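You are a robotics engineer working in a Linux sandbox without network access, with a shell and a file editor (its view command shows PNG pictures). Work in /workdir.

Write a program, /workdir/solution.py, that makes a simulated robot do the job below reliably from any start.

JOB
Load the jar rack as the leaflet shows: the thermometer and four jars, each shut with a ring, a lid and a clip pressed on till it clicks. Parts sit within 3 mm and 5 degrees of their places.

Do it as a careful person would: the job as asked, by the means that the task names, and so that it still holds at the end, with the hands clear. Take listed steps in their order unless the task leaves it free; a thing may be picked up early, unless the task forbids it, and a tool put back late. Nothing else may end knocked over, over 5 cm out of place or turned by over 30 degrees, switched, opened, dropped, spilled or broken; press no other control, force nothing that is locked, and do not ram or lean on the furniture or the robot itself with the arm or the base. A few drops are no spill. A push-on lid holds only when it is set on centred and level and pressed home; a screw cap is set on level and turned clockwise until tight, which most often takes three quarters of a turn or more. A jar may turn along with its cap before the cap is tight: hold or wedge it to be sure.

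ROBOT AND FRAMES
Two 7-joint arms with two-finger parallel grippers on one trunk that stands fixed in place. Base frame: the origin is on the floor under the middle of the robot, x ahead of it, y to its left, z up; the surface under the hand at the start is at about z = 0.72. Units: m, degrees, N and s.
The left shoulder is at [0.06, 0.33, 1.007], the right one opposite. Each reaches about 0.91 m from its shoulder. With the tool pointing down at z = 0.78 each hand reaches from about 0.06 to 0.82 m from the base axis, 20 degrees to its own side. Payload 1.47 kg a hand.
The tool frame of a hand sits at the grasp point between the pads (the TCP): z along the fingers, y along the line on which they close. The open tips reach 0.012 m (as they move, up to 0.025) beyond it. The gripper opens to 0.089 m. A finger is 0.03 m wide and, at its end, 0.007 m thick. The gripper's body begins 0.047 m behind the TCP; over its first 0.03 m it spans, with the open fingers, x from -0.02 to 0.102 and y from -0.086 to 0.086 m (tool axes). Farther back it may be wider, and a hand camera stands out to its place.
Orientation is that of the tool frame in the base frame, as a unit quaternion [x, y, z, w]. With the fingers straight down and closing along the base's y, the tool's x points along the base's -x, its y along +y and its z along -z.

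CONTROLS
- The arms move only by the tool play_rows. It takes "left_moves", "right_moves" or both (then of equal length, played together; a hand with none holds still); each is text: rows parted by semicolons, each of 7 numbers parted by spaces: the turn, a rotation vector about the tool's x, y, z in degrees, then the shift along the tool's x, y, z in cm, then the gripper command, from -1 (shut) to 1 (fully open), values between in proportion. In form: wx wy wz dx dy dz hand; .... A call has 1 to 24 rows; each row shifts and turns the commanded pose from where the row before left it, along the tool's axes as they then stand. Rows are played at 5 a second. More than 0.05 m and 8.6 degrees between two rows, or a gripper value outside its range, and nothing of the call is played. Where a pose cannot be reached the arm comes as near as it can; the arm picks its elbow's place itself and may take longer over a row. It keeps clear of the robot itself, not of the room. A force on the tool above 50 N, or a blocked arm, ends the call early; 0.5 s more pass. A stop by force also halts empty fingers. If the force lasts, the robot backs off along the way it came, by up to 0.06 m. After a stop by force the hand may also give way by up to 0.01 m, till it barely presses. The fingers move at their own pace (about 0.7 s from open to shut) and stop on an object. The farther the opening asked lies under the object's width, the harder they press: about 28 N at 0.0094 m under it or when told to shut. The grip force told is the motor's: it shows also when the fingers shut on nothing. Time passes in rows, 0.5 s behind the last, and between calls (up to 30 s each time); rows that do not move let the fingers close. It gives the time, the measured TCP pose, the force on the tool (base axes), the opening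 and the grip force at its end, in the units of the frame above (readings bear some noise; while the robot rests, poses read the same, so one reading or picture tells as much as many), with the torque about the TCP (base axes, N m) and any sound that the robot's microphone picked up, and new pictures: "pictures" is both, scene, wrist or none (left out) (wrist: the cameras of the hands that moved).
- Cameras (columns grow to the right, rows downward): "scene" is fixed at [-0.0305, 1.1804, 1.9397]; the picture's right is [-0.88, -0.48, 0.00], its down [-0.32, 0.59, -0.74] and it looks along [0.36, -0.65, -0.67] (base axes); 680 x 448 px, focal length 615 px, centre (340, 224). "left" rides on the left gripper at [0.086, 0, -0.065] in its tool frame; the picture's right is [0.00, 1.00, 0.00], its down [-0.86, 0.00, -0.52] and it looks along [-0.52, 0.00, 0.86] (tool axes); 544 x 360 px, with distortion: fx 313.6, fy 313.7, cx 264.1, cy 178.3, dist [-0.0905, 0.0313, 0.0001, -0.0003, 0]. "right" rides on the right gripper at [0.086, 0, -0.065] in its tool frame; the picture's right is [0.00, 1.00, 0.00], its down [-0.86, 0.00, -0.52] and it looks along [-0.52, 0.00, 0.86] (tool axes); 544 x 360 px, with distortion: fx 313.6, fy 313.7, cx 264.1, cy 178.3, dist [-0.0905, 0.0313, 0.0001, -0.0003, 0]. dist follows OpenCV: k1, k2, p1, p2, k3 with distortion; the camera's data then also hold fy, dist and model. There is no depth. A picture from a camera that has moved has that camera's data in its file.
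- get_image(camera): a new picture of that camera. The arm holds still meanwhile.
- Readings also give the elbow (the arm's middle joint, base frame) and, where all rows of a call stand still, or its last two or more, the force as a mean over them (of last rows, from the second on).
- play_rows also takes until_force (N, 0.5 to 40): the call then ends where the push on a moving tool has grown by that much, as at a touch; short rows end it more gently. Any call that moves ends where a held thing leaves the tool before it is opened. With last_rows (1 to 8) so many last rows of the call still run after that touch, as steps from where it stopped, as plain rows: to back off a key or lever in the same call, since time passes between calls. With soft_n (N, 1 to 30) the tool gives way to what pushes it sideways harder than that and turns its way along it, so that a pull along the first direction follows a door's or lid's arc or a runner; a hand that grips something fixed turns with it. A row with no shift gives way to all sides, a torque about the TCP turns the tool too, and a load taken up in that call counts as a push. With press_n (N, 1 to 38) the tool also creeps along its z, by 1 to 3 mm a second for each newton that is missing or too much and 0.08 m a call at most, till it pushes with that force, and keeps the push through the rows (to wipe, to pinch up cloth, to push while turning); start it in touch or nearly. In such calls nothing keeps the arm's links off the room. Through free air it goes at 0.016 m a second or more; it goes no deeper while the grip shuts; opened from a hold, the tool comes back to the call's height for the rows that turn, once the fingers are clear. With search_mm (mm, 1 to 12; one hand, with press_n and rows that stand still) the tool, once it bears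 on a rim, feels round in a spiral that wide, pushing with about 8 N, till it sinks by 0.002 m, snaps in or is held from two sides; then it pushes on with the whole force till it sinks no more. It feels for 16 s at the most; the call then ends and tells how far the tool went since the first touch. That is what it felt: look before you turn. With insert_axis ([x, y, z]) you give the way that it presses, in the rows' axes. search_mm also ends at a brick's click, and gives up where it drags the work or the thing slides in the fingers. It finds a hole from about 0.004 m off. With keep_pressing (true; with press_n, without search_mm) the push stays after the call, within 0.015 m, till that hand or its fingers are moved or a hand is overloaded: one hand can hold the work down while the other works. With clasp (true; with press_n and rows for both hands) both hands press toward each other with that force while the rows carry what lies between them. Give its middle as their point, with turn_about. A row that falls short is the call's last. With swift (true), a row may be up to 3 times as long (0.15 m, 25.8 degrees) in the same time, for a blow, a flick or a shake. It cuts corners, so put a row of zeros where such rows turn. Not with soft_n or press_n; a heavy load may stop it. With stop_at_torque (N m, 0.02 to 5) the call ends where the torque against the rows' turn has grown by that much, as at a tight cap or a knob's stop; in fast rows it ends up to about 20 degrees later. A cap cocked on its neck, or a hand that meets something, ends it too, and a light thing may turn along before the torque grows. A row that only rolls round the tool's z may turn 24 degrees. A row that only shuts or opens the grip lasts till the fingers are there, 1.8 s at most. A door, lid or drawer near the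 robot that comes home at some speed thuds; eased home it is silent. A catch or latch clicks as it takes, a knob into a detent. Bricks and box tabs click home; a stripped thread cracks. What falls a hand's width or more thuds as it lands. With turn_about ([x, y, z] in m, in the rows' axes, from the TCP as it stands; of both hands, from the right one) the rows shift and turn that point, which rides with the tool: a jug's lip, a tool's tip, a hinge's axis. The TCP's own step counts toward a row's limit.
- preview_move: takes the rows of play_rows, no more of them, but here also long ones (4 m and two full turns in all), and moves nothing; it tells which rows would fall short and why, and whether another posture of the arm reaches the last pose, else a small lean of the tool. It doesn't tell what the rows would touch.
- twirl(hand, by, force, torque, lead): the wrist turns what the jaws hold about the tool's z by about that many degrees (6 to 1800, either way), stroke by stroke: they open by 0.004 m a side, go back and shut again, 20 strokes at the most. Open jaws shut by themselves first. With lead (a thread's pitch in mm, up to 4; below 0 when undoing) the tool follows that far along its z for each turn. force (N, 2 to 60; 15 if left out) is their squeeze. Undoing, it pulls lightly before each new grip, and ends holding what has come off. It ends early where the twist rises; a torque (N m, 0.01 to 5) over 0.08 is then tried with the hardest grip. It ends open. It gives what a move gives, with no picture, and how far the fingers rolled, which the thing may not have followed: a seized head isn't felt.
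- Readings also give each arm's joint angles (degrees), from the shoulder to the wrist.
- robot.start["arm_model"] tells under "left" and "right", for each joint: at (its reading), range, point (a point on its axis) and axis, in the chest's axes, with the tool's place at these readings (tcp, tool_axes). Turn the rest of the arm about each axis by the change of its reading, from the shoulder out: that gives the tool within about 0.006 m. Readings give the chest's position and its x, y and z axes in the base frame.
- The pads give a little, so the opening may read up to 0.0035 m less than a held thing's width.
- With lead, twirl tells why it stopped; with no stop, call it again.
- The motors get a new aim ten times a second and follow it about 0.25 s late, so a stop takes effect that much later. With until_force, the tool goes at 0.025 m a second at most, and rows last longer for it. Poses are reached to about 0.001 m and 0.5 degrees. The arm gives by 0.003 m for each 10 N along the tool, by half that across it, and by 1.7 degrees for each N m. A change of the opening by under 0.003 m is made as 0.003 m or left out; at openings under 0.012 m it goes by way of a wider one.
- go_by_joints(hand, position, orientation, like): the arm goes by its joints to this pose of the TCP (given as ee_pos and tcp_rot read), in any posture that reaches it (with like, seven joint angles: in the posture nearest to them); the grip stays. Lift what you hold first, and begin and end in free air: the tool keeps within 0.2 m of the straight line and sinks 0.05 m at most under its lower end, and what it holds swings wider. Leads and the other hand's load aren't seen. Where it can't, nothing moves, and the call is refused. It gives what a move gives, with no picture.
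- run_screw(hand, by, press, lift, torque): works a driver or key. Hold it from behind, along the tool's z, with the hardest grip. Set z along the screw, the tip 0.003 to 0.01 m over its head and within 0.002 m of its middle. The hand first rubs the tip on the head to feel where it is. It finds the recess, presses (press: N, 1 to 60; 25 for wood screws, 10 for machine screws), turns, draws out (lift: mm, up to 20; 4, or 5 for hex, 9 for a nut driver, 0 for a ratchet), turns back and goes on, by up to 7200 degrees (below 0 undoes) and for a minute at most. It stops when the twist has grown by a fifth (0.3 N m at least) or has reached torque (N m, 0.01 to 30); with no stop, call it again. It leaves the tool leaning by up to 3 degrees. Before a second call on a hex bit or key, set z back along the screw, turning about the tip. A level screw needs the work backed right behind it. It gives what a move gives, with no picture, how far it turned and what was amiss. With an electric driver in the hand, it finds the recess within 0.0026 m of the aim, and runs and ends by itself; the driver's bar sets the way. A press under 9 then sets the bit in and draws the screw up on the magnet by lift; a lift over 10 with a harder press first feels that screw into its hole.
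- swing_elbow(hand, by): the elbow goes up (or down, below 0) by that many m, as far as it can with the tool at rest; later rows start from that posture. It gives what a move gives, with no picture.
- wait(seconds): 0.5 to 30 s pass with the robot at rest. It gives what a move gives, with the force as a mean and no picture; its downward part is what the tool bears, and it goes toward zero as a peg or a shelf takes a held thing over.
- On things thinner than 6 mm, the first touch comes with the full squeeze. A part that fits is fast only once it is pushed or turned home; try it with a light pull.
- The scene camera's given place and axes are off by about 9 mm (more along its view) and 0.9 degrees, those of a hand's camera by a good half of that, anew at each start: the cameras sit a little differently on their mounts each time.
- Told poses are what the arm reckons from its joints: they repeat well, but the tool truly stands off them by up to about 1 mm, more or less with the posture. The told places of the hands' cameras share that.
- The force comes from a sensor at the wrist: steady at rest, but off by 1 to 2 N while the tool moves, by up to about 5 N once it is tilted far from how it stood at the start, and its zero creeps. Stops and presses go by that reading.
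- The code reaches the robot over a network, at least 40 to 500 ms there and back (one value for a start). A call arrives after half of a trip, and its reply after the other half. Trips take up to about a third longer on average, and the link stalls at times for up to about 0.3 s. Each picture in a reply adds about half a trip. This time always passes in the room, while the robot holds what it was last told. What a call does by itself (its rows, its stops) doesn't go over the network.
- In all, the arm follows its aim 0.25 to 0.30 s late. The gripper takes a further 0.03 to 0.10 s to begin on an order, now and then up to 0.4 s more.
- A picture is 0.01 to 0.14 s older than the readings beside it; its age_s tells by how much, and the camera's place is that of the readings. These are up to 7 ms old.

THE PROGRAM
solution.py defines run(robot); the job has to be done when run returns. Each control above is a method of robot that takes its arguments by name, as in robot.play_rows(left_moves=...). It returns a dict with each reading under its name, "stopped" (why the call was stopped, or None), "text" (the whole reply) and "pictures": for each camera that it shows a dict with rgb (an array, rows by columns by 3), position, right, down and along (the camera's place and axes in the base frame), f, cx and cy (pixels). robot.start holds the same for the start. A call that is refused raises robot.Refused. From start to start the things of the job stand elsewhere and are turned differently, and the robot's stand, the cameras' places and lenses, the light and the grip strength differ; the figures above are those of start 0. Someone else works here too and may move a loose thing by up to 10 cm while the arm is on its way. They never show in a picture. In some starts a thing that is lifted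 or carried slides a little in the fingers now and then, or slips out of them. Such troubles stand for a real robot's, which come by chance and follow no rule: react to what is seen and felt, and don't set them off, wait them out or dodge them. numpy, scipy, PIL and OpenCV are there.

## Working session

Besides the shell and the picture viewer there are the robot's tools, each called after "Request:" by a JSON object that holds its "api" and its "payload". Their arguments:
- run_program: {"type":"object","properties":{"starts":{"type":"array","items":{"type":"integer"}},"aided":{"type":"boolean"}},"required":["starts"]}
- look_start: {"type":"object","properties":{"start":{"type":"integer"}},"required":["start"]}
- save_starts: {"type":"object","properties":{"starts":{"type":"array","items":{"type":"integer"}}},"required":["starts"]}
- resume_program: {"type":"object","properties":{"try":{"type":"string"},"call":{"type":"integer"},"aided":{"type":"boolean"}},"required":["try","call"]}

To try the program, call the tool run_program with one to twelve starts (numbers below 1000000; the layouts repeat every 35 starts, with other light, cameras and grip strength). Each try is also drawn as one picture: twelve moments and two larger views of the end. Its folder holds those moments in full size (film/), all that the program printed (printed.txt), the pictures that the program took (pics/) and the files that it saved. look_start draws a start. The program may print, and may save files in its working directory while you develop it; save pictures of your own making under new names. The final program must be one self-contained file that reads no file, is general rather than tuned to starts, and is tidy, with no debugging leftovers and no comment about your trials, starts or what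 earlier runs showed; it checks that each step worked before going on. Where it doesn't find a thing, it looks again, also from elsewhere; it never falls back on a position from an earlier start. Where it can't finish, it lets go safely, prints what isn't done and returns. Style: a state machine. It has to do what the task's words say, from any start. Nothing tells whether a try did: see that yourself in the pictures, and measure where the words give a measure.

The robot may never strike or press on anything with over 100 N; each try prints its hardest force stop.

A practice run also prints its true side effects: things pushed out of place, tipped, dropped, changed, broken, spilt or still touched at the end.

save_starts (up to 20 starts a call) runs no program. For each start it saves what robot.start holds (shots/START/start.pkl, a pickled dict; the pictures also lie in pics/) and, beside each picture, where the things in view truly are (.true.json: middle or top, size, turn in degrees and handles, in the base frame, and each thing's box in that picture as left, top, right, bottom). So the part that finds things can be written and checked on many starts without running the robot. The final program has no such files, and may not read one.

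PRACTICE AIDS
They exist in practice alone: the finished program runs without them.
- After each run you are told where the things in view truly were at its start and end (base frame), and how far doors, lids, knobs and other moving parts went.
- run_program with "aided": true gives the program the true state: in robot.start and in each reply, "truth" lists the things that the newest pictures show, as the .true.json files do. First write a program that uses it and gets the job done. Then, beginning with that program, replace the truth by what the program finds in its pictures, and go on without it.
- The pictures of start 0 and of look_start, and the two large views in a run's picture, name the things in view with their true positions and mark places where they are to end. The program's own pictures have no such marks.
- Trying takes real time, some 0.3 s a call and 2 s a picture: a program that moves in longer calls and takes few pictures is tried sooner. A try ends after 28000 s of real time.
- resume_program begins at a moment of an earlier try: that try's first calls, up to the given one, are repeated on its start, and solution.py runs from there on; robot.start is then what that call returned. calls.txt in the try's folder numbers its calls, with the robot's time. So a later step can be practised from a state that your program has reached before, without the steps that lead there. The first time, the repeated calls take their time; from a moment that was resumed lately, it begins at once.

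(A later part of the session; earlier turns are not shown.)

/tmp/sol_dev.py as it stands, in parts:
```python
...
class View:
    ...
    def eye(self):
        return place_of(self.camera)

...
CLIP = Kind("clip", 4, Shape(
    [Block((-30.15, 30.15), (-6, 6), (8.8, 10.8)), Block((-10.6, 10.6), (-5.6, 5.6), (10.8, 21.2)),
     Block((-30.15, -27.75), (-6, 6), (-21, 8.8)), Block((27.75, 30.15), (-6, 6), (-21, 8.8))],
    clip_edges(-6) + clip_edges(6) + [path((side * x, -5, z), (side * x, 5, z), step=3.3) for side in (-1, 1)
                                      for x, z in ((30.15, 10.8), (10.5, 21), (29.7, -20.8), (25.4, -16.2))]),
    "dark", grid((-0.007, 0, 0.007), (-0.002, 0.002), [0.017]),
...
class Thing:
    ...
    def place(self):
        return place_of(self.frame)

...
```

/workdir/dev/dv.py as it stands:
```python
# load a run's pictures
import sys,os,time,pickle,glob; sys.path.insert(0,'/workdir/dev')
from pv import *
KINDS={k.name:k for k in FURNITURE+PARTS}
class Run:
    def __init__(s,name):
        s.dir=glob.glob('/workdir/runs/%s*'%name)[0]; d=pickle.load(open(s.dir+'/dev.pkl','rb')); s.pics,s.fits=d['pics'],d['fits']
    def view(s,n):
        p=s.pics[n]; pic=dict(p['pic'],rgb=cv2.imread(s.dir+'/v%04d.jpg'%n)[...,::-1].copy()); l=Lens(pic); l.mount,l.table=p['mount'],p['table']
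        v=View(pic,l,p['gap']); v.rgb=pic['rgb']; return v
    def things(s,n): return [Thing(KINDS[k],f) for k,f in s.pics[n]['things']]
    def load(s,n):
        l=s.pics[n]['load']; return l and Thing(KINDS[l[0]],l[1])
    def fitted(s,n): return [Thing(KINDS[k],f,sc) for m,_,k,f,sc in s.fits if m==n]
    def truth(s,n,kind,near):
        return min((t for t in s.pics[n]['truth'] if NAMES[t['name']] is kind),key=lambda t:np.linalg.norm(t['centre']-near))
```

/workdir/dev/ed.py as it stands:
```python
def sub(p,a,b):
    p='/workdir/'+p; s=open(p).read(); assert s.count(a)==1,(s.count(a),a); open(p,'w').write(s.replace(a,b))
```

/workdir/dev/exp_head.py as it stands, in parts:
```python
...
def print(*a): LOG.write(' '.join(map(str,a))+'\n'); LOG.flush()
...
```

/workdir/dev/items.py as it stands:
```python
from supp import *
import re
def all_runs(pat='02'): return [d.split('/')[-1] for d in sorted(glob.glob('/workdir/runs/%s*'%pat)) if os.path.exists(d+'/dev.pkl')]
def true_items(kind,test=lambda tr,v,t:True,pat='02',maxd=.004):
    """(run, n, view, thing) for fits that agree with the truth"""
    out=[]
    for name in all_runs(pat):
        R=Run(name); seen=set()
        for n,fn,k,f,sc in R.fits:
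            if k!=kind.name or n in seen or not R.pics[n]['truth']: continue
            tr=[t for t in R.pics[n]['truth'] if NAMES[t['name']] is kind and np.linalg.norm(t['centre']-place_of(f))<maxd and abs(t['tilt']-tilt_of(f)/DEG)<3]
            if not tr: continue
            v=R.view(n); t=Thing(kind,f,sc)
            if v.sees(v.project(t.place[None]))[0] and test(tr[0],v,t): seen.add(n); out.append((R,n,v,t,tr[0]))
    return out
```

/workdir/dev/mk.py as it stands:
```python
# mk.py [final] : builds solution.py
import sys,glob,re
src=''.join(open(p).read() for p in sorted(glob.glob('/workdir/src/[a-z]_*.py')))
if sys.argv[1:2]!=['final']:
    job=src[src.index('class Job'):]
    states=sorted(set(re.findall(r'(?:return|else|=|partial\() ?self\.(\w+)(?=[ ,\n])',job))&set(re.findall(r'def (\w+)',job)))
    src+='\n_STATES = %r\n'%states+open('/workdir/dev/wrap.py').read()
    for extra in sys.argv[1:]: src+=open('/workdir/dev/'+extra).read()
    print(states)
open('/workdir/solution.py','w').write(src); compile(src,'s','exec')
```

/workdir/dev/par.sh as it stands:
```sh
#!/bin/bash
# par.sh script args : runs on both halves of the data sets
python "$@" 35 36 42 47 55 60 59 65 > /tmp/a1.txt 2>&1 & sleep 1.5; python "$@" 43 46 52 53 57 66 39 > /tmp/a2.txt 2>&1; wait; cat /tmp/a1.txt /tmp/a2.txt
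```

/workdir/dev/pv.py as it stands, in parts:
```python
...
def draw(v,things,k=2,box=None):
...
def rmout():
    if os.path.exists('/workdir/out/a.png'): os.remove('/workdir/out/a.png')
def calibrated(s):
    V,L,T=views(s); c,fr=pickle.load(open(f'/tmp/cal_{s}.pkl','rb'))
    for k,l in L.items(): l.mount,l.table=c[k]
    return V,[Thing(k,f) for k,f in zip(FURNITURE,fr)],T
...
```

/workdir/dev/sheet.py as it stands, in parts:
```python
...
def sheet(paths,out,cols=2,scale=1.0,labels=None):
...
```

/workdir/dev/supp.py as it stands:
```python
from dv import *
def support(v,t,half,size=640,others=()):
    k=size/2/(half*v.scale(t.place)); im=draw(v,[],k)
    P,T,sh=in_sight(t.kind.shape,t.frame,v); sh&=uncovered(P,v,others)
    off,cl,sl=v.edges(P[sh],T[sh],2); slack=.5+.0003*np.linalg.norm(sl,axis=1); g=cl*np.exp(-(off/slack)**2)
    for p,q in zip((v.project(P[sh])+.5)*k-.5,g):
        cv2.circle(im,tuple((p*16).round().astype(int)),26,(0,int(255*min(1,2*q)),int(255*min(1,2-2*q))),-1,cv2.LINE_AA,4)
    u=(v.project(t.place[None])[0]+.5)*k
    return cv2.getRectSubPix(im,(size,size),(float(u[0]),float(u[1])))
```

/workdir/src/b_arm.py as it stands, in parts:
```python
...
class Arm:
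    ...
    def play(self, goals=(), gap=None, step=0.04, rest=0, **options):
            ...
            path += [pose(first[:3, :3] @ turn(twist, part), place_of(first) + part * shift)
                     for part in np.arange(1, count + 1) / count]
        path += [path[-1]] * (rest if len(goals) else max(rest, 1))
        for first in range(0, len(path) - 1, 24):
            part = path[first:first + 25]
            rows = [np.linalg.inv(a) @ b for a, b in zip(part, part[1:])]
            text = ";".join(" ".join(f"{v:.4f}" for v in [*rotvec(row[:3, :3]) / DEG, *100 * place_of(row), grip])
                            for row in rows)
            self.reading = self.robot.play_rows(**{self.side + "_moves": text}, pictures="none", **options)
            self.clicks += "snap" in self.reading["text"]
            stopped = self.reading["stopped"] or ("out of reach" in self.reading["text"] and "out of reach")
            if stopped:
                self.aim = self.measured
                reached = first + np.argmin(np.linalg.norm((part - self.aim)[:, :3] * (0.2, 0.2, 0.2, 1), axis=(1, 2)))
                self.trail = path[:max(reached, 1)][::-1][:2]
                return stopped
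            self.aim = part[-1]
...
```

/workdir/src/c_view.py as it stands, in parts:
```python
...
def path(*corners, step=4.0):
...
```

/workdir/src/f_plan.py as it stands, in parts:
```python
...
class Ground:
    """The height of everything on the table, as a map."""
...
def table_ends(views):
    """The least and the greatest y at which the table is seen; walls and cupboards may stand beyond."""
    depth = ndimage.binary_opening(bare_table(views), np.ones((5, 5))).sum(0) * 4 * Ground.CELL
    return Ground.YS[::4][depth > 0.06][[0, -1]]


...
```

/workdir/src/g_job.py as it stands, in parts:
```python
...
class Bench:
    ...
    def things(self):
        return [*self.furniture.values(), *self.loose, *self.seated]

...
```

```bash
cd /workdir && python - <<'E'
import sys; sys.path.insert(0,'dev')
from ed import sub
sub('dev/t10.py',"    rb=Stub","    V=calibrated(s)[0]; ends=table_ends([v for v in V if v.eye[2]>1.1])+(-.02,.02); mid=(things[1].place[1]+things[2].place[1])/2; print(s,(1000*(ends-mid)).round(),end=' ')\n    if 'W' in sys.argv[1]: cl=cl+2.*((Ground.YS<ends[0])|(Ground.YS>ends[1]))\n    rb=Stub")
E
dev/par.sh dev/t10.py lcW | cut -c1-260 > /tmp/w.txt; cat /tmp/w.txt; dev/par.sh dev/t10.py c | cut -c1-200 | sed 's/\[[^]]*\]//' 
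```

```text
35 [-685.  681.] 35 51s lid l0:8>8(2.6) r0:8>8(2.5) r0:0>0(2.2) r0:0>0(2.2) clip r1:60>-30(4.6) r1:-21>60st0(6.4) l0:20>20(2.3) r1:2>20st90(6.9) r1:60>-30(4.0) r1:12>40st90(7.8) r1:60>-30(4.1)
36 [-682.  684.] 36 35s lid l0:0>0(2.2) l0:0>0(2.3) r0:8>8(2.5) r0:11>24(2.8) clip r0:10>10(2.1) l1:-40>50(5.1) r1:-26>60(4.8) l2:23>10st90(6.6) r1:60>-30(4.1)
42 [-682.  684.] 42 27s lid l0:32>32(3.0) l0:40>40(4.2) l0:16>16(2.7) l0:17>24(3.2) clip l1:-30>-30(3.6) l0:0>0st0(4.8) r1:30>30(2.8) l1:21>-50(3.4) l2:0>0st90(6.4) l1:50>-40(4.1)
47 [-685.  681.] 47 37s lid r0:0>0(2.2) r0:8>8(2.5) r0:0>0(2.2) r0:0>0(2.2) clip r0:0>0(2.1) r1:-30>60st0(6.1) l0:0>0(2.0) r1:30>-60(5.7)
55 [-688.  678.] 55 49s lid l0:0>0(2.4) r0:0>0(2.2) r0:11>0(2.5) r0:5>-8(2.5) clip r0:10>10(2.1) r2:0>0st90(6.4) r1:60>-30(4.1) r2:10>10st90(6.5) l1:60>-30(3.9) r1:0>0st90(6.5) l1:60>-30(3.9)
60 [-685.  561.] 60 35s lid l0:0>0(2.2) l0:0>0(2.2) l0:8>8(2.5) l0:16>16(2.7) clip r1:47>-60(4.5) r1:50>-40(4.7) r1:10>10st90(6.5) r1:60>-30(3.9) r2:14>30st90(8.0) l1:60>-30(4.4)
59 [-680.  686.] 59 35s lid r0:16>16(2.8) l0:32>32(3.2) l0:16>16(2.7) l0:9>-8(2.5) clip l2:0>0st90(6.6) l1:50>-40(4.3) l1:0>0st90(7.2) l1:50>-40(4.7) l1:-30>60st0(6.8) l0:-30>-30(2.6) l2:-12>0st90(6.9) l1:60>-30(4.1)
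65 [-683.  683.] 65 31s lid l0:4>16(2.7) r0:16>16(2.7) l0:16>16(2.7) l0:32>32(3.1) clip l2:0>0st90(6.4) l1:60>-30(4.1) l2:12>0st90(6.6) l1:50>-40(4.2) l1:-10>0st90(6.6) l1:60>-30(4.1) l1:10>10st90(6.7) l1:60>-30(4.1)
43 [-687.  685.] 43 37s lid l0:8>8(2.5) r0:0>0(2.2) r0:8>8(2.5) l0:16>16(2.9) clip l2:21>10st90(6.6) r1:60>-30(4.0) r4:43>-10st90(8.8) r1:60>-30(4.0)
46 [-683.  635.] 46 37s lid l0:-19>0(2.3) l0:8>8(2.5) r0:16>16(2.7) r0:8>8(2.5) clip r1:50>-40(4.1) r1:60>-30(4.9) r1:0>0st90(6.5) r1:60>-30(4.0) r4:23>-10st90(8.6) r1:60>-30(4.0)
52 [-684.  634.] 52 36s lid l0:8>8(2.5) l0:8>8(2.5) r0:15>24(2.9) r0:8>8(2.5) clip r1:-30>-30(2.9) r1:50>50(4.7) r2:0>0st90(6.3) r1:50>-40(4.0) r2:20>20st90(7.0) r1:50>-40(4.2)
53 [-685.  681.] 53 65s lid r0:0>0(2.4) r0:8>8(2.6) r0:0>0(2.2) r0:4>-8(2.5) clip r1:-2>0st90(6.5) l1:60>-30(4.0) r1:10>10st90(6.5) r1:60>-30(4.0) r2:10>10st90(6.6) l1:60>-30(4.0) r2:13>-10st90(7.1) l1:60>-30(4.1)
57 [-683.  683.] 57 33s lid r0:0>0(2.2) r0:0>0(2.2) r0:0>0(2.2) r0:7>-8(2.7) clip r1:50>-40(4.5) r1:30>-60(4.6) r1:60>-30(5.1) r2:8>20st90(7.2) l1:50>-40(4.2)
66 [-682.  684.] 66 34s lid l0:0>0(2.4) r0:0>0(2.2) r0:0>0(2.2) r0:0>0(2.3) clip r2:0>0st90(6.4) r1:60>-30(4.1) r1:-26>60(4.7) r2:-10>-10st90(6.6) r1:60>-30(4.1) r1:30>-60(4.5)
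39 [-685.  687.] 39 50s lid l0:8>8(2.6) r0:8>8(2.5) r0:0>0(2.2) r0:0>0(2.2) clip r1:10>10(2.6) r1:11>-20st90(6.8) l1:60>-30(4.0) r2:7>20st90(7.1) l1:60>-30(4.0) r1:13>30st90(7.5) l1:50>-40(4.2)
35  35 45s clip r1:60>-30(4.6) r1:-21>60st0(6.4) l0:20>20(2.3) r1:2>20st90(6.9) r1:60>-30(4.0) r1:12>40st90(7.8) r1:60>-30(4.1)
36  36 31s clip r0:10>10(2.1) l1:-40>50(5.1) r1:-26>60(4.8) l2:23>10st90(6.6) r1:60>-30(4.1)
42  42 24s clip l1:-30>-30(3.6) l0:0>0st0(4.8) r1:30>30(2.8) l1:21>-50(3.4) l2:0>0st90(6.4) l1:50>-40(4.1)
47  47 33s clip r0:0>0(2.1) r1:-30>60st0(6.1) l0:0>0(2.0) r1:30>-60(5.7)
55  55 43s clip r0:10>10(2.1) r2:0>0st90(6.4) r1:60>-30(4.1) r2:10>10st90(6.5) l1:60>-30(3.9) r1:0>0st90(6.5) l1:60>-30(3.9)
60  60 30s clip r1:47>-60(4.5) r1:50>-40(4.7) r1:10>10st90(6.5) r1:60>-30(3.9) r2:14>30st90(8.0) l1:60>-30(4.4)
59  59 32s clip l2:0>0st90(6.6) l1:50>-40(4.3) l1:0>0st90(7.2) l1:50>-40(4.7) l1:-30>60st0(6.8) l0:-20>-20(2.6) l2:-12>0st90(6.9) l1:60>-30(4.1)
65  65 30s clip l2:0>0st90(6.4) l1:60>-30(4.1) l2:12>0st90(6.6) l1:50>-40(4.2) l1:-10>0st90(6.6) l1:60>-30(4.1) l1:10>10st90(6.7) l1:60>-30(4.1)
43  43 32s clip l2:21>10st90(6.6) r1:60>-30(4.0) r4:43>-10st90(8.8) r1:60>-30(4.0)
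46  46 32s clip r1:50>-40(4.1) r1:60>-30(4.9) r1:0>0st90(6.5) r1:60>-30(4.0) r4:23>-10st90(8.6) r1:60>-30(4.0)
52  52 32s clip r1:-30>-30(2.9) r1:50>50(4.7) r2:0>0st90(6.3) r1:50>-40(4.0) r2:20>20st90(7.0) r1:50>-40(4.2)
53  53 57s clip r1:-2>0st90(6.5) l1:60>-30(4.0) r1:10>10st90(6.5) r1:60>-30(4.0) r2:10>10st90(6.6) l1:60>-30(4.0) r2:13>-10st90(7.1) l1:60>-30(4.1)
57  57 27s clip r1:50>-40(4.5) r1:30>-60(4.6) r1:60>-30(5.1) r2:8>20st90(7.2) l1:50>-40(4.2)
66  66 31s clip r2:0>0st90(6.4) r1:60>-30(4.1) r1:-26>60(4.7) r2:-10>-10st90(6.6) r1:60>-30(4.1) r1:30>-60(4.5)
39  39 48s clip r1:10>10(2.6) r1:11>-20st90(6.8) l1:60>-30(4.0) r2:7>20st90(7.1) l1:60>-30(4.0) r1:13>30st90(7.5) l1:50>-40(4.2)
```

```bash
cd /workdir && grep -B34 'keeps shifting' runs/021_start36/log.txt | sed 's/  */ /g; s/narrow //; s/play_rows//' | cut -c1-150; python dev/mk.py
```

```text
 #345  [632.4 102.4 818.6] F [-4.5 0.9 15.7] gap 60.1/50.80 23.30N 
 #346  [633. 102.4 815. ] F [-3.6 0.7 15.9] gap 60.3/50.80 23.60N 
 #347  [633.3 102. 813.3] F [-3.5 1. 18.8] gap 60.3/50.80 23.50N 
 #348  [633.3 102.2 807.4] F [-2.5 0.7 16.7] gap 60.8/50.80 24.50N 
 #349  [634. 101.9 803.9] F [-2.3 0.4 17.1] gap 60.8/50.80 25.60N 
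 #350  [634. 102. 799.4] F [-2. 0.4 16.1] gap 60.8/50.80 24.80N 
 #351  [634.3 102.1 797.8] F [-2.7 1. 19. ] gap 60.8/50.80 24.30N 
CARRY #353 t=785 cpu=130
 #354  [629.3 103.4 886.1] F [-0.7 -0.4 -0.5] gap 60.8/50.80 24.00N 
 #355 look left [-133 -20 155 120 -4 13 -158]
 clip 0.17 (648.8 100.9 867.3) t0.3 y83.8
 clip 0.31 (637.9 101.8 867.9) t12.2 y85.1
 load [ 1.1 -0.3 19. ] change [14. -0.3 2.1] [ 0.2 12.1 -2. ]
 rack 0.42 (602.8 62.9 720.0) t0.0 y83.3 ERR [ -0.2 -0.1 -31. ] t0 y-7.0
 lid 0.56 (649.6 100.9 809.7) t0.0 ERR [-0.4 -0.1 -0.3] t0 y42.0
 #357 look left [-120 -23 140 126 -11 -5 -149]
 clip 0.18 (636.9 102.8 871.1) t0.4 y83.9
 clip 0.31 (638.1 101.4 888.8) t5.9 y83.4
 load [ 1.3 -0.9 2.8] change [ 0.2 -0.6 -16.2] [-0.6 5.5 0.6]
 rack 0.26 (602.7 63.1 720.0) t0.0 y83.3 ERR [ -0.3 0.1 -31. ] t0 y-7.0
 lid 0.50 (649.5 101.2 809.7) t0.0 ERR [-0.5 0.2 -0.3] t0 y42.0
 #358  [647.7 102.7 880.5] F [-1.3 -0.5 -0.3] gap 60.8/50.80 23.70N 
 #359 look left [-119 -29 138 127 -10 -15 -147]
 clip 0.20 (653.3 100.9 877.3) t0.4 y83.9
 clip 0.29 (650.2 101.1 875.5) t15.2 y84.0
 load [ 1.4 -1.4 4.6] change [ 0. -0.5 1.8] [ -0.6 -15.6 -0. ]
 rack 0.17 (606.5 61.4 720.0) t0.0 y80.0 ERR [ 3.5 -1.6 -31. ] t0 y-7.0
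 lid 0.21 (649.1 101.2 809.7) t0.0 ERR [-0.9 0.2 -0.3] t0 y42.0
 #361 look left [-144 -22 164 118 -10 10 -156]
 clip 0.14 (652.3 101.3 888.1) t1.1 y83.1
 clip 0.25 (645.4 101.1 864.1) t6.9 y83.7
 load [10.1 -1.8 13.7] change [ 8.7 -0.4 9.1] [ 0.4 6.7 -0.8]
 rack 0.35 (602.6 63.1 720.0) t0.0 y83.4 ERR [ -0.4 0.1 -31. ] t0 y-7.0
 lid 0.59 (649.5 101.1 809.7) t0.0 ERR [-0.5 0.1 -0.3] t0 y42.0
 TROUBLE the clip keeps shifting in the fingers
['carry', 'choose', 'comb', 'finish', 'grasp', 'inspect', 'put', 'recover', 'sort_out', 'survey', 'verify']
```

```bash
cd /workdir && grep -B52 'keeps shifting' runs/021_start36/log.txt | head -19 | sed 's/  */ /g; s/narrow //; s/play_rows//' | cut -c1-150; grep -A16 'keeps shifting' runs/021_start36/log.txt | sed 's/  */ /g; s/narrow //; s/play_rows//' | cut -c1-150; dev/r <<'E'
from supp import *
R=Run('021_start36'); P=sorted(R.pics); i=P.index(355)
ims=[]
for n in (P[i-1],355,357,361):
    v=R.view(n); ts=[t for t in R.fitted(n) if t.kind is CLIP][-1:]
    ims+=[draw(v,ts,1.2)]
sheet(ims,'out/a.png',2)
E
```

```text
 #332 look left [-123 -57 161 73 -88 16 118]
 clip 0.70 (652.0 -209.4 735.0) t90.0 y-105.4
 #335  [ 643.7 -207.3 754.6] F [-1.6 -0.8 -0.4] gap 72.8/73.30 0.00N 
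 left 0.3 
 #336  [ 643.7 -207.4 754.8] F [-1.6 -0.9 0.2] gap 60.1/50.80 23.20N 
CARRY #337 t=754 cpu=129
 #340 look left [-125 -21 147 121 6 13 -166]
 clip 0.60 (645.7 102.4 877.8) t0.6 y83.2
 clip 0.66 (646.5 102.4 877.3) t4.1 y82.9
 load [-12.9 0. 16.9] change [0.6 0. 0.7] [-0.4 0.1 0.2]
 rack 0.30 (602.4 63.2 720.0) t0.0 y83.4 ERR [ -0.6 0.2 -31. ] t0 y-7.0
 lid 0.57 (649.2 101.3 809.7) t0.0 ERR [-0.8 -0.7 -0.3] t0 y41.0
PUT #340 t=764 cpu=130
 #341  [629.5 103. 887.5] F [-0.9 -0.5 -0.2] gap 60.1/50.80 23.30N 
 #342  [630.3 103.4 819.3] F [-0.8 -0.5 0.4] gap 60.1/50.80 22.70N stopped in row 13 (left hand): the force on the tool changed
 left 0.3 touch
 #343  [630.6 103.3 819. ] F [-2.1 -0.1 5.7] gap 60.1/50.80 23.00N 
 #344  [631.3 103. 818.7] F [-2.6 0.4 10.4] gap 60.1/50.80 23.00N 
 #345  [632.4 102.4 818.6] F [-4.5 0.9 15.7] gap 60.1/50.80 23.30N 
 TROUBLE the clip keeps shifting in the fingers
RECOVER #361 t=792 cpu=132
 #364 swing_elbow 0.09905302109880121 [ 635. -208.2 804. ] F [-1.5 -0.8 -0.6] gap 60.8/0.00 23.70N 
 #365 look left [-124 -58 162 73 -62 16 91]
 #366  [ 634.3 -206.4 804.3] F [-1.4 -0.7 -0.6] gap 60.8/50.80 24.00N 
 #367  [ 633.7 -207.3 754.9] F [-1.3 -0.9 0.5] gap 60.8/50.80 23.90N stopped in row 7 (left hand): the force on the tool changed 
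 left 18.6 touch
CHOOSE #370 t=811 cpu=132
INSPECT #370 t=811 cpu=132
 #373 swing_elbow 0.06054297435397471 [ 322.2 560.1 1103.2] F [0.2 0. 0. ] gap 88.3/0.00 0.00N 
 #375 look right [ 16 23 -14 104 18 44 30]
 #377 look right [ 26 29 -8 93 -10 51 -12]
 find_parts clip 0.68 (618.4 -200.5 735.0) t90.0 y-107.0 ERR [-0.6 0.5 0. ] t90 y-107.0
 find_parts clip 0.36 (670.1 -347.1 748.1) t7.6 y-178.2
CHOOSE #377 t=829 cpu=136
INSPECT #377 t=829 cpu=136
 #379 look right [ 17 29 -4 99 3 50 -18]
```

View /workdir/out/a.png

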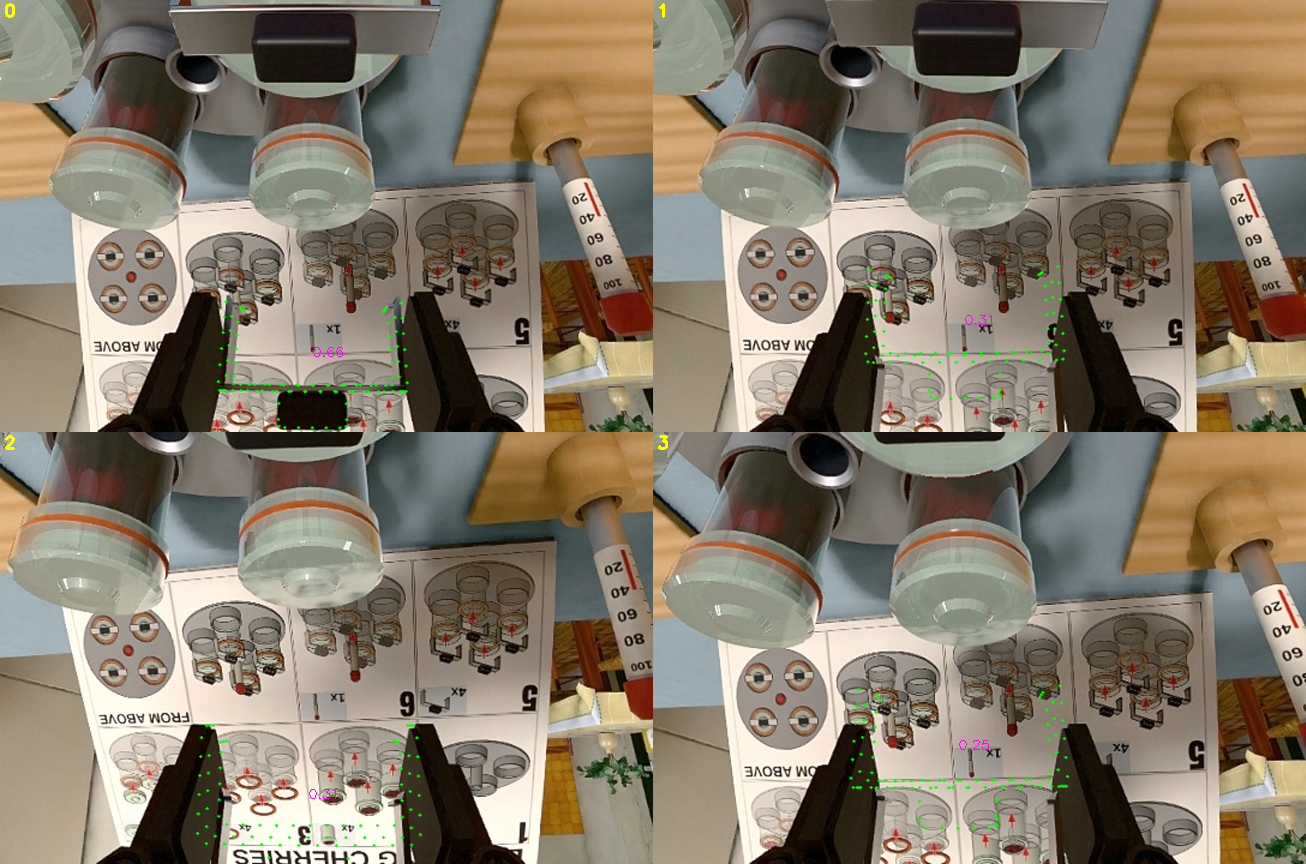

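```bash
cd /workdir && wc -l src/*.py
```

```text
  112 src/a_base.py
  156 src/b_arm.py
  294 src/c_view.py
  162 src/d_kinds.py
  350 src/e_find.py
  281 src/f_plan.py
  533 src/g_job.py
 1888 total
```

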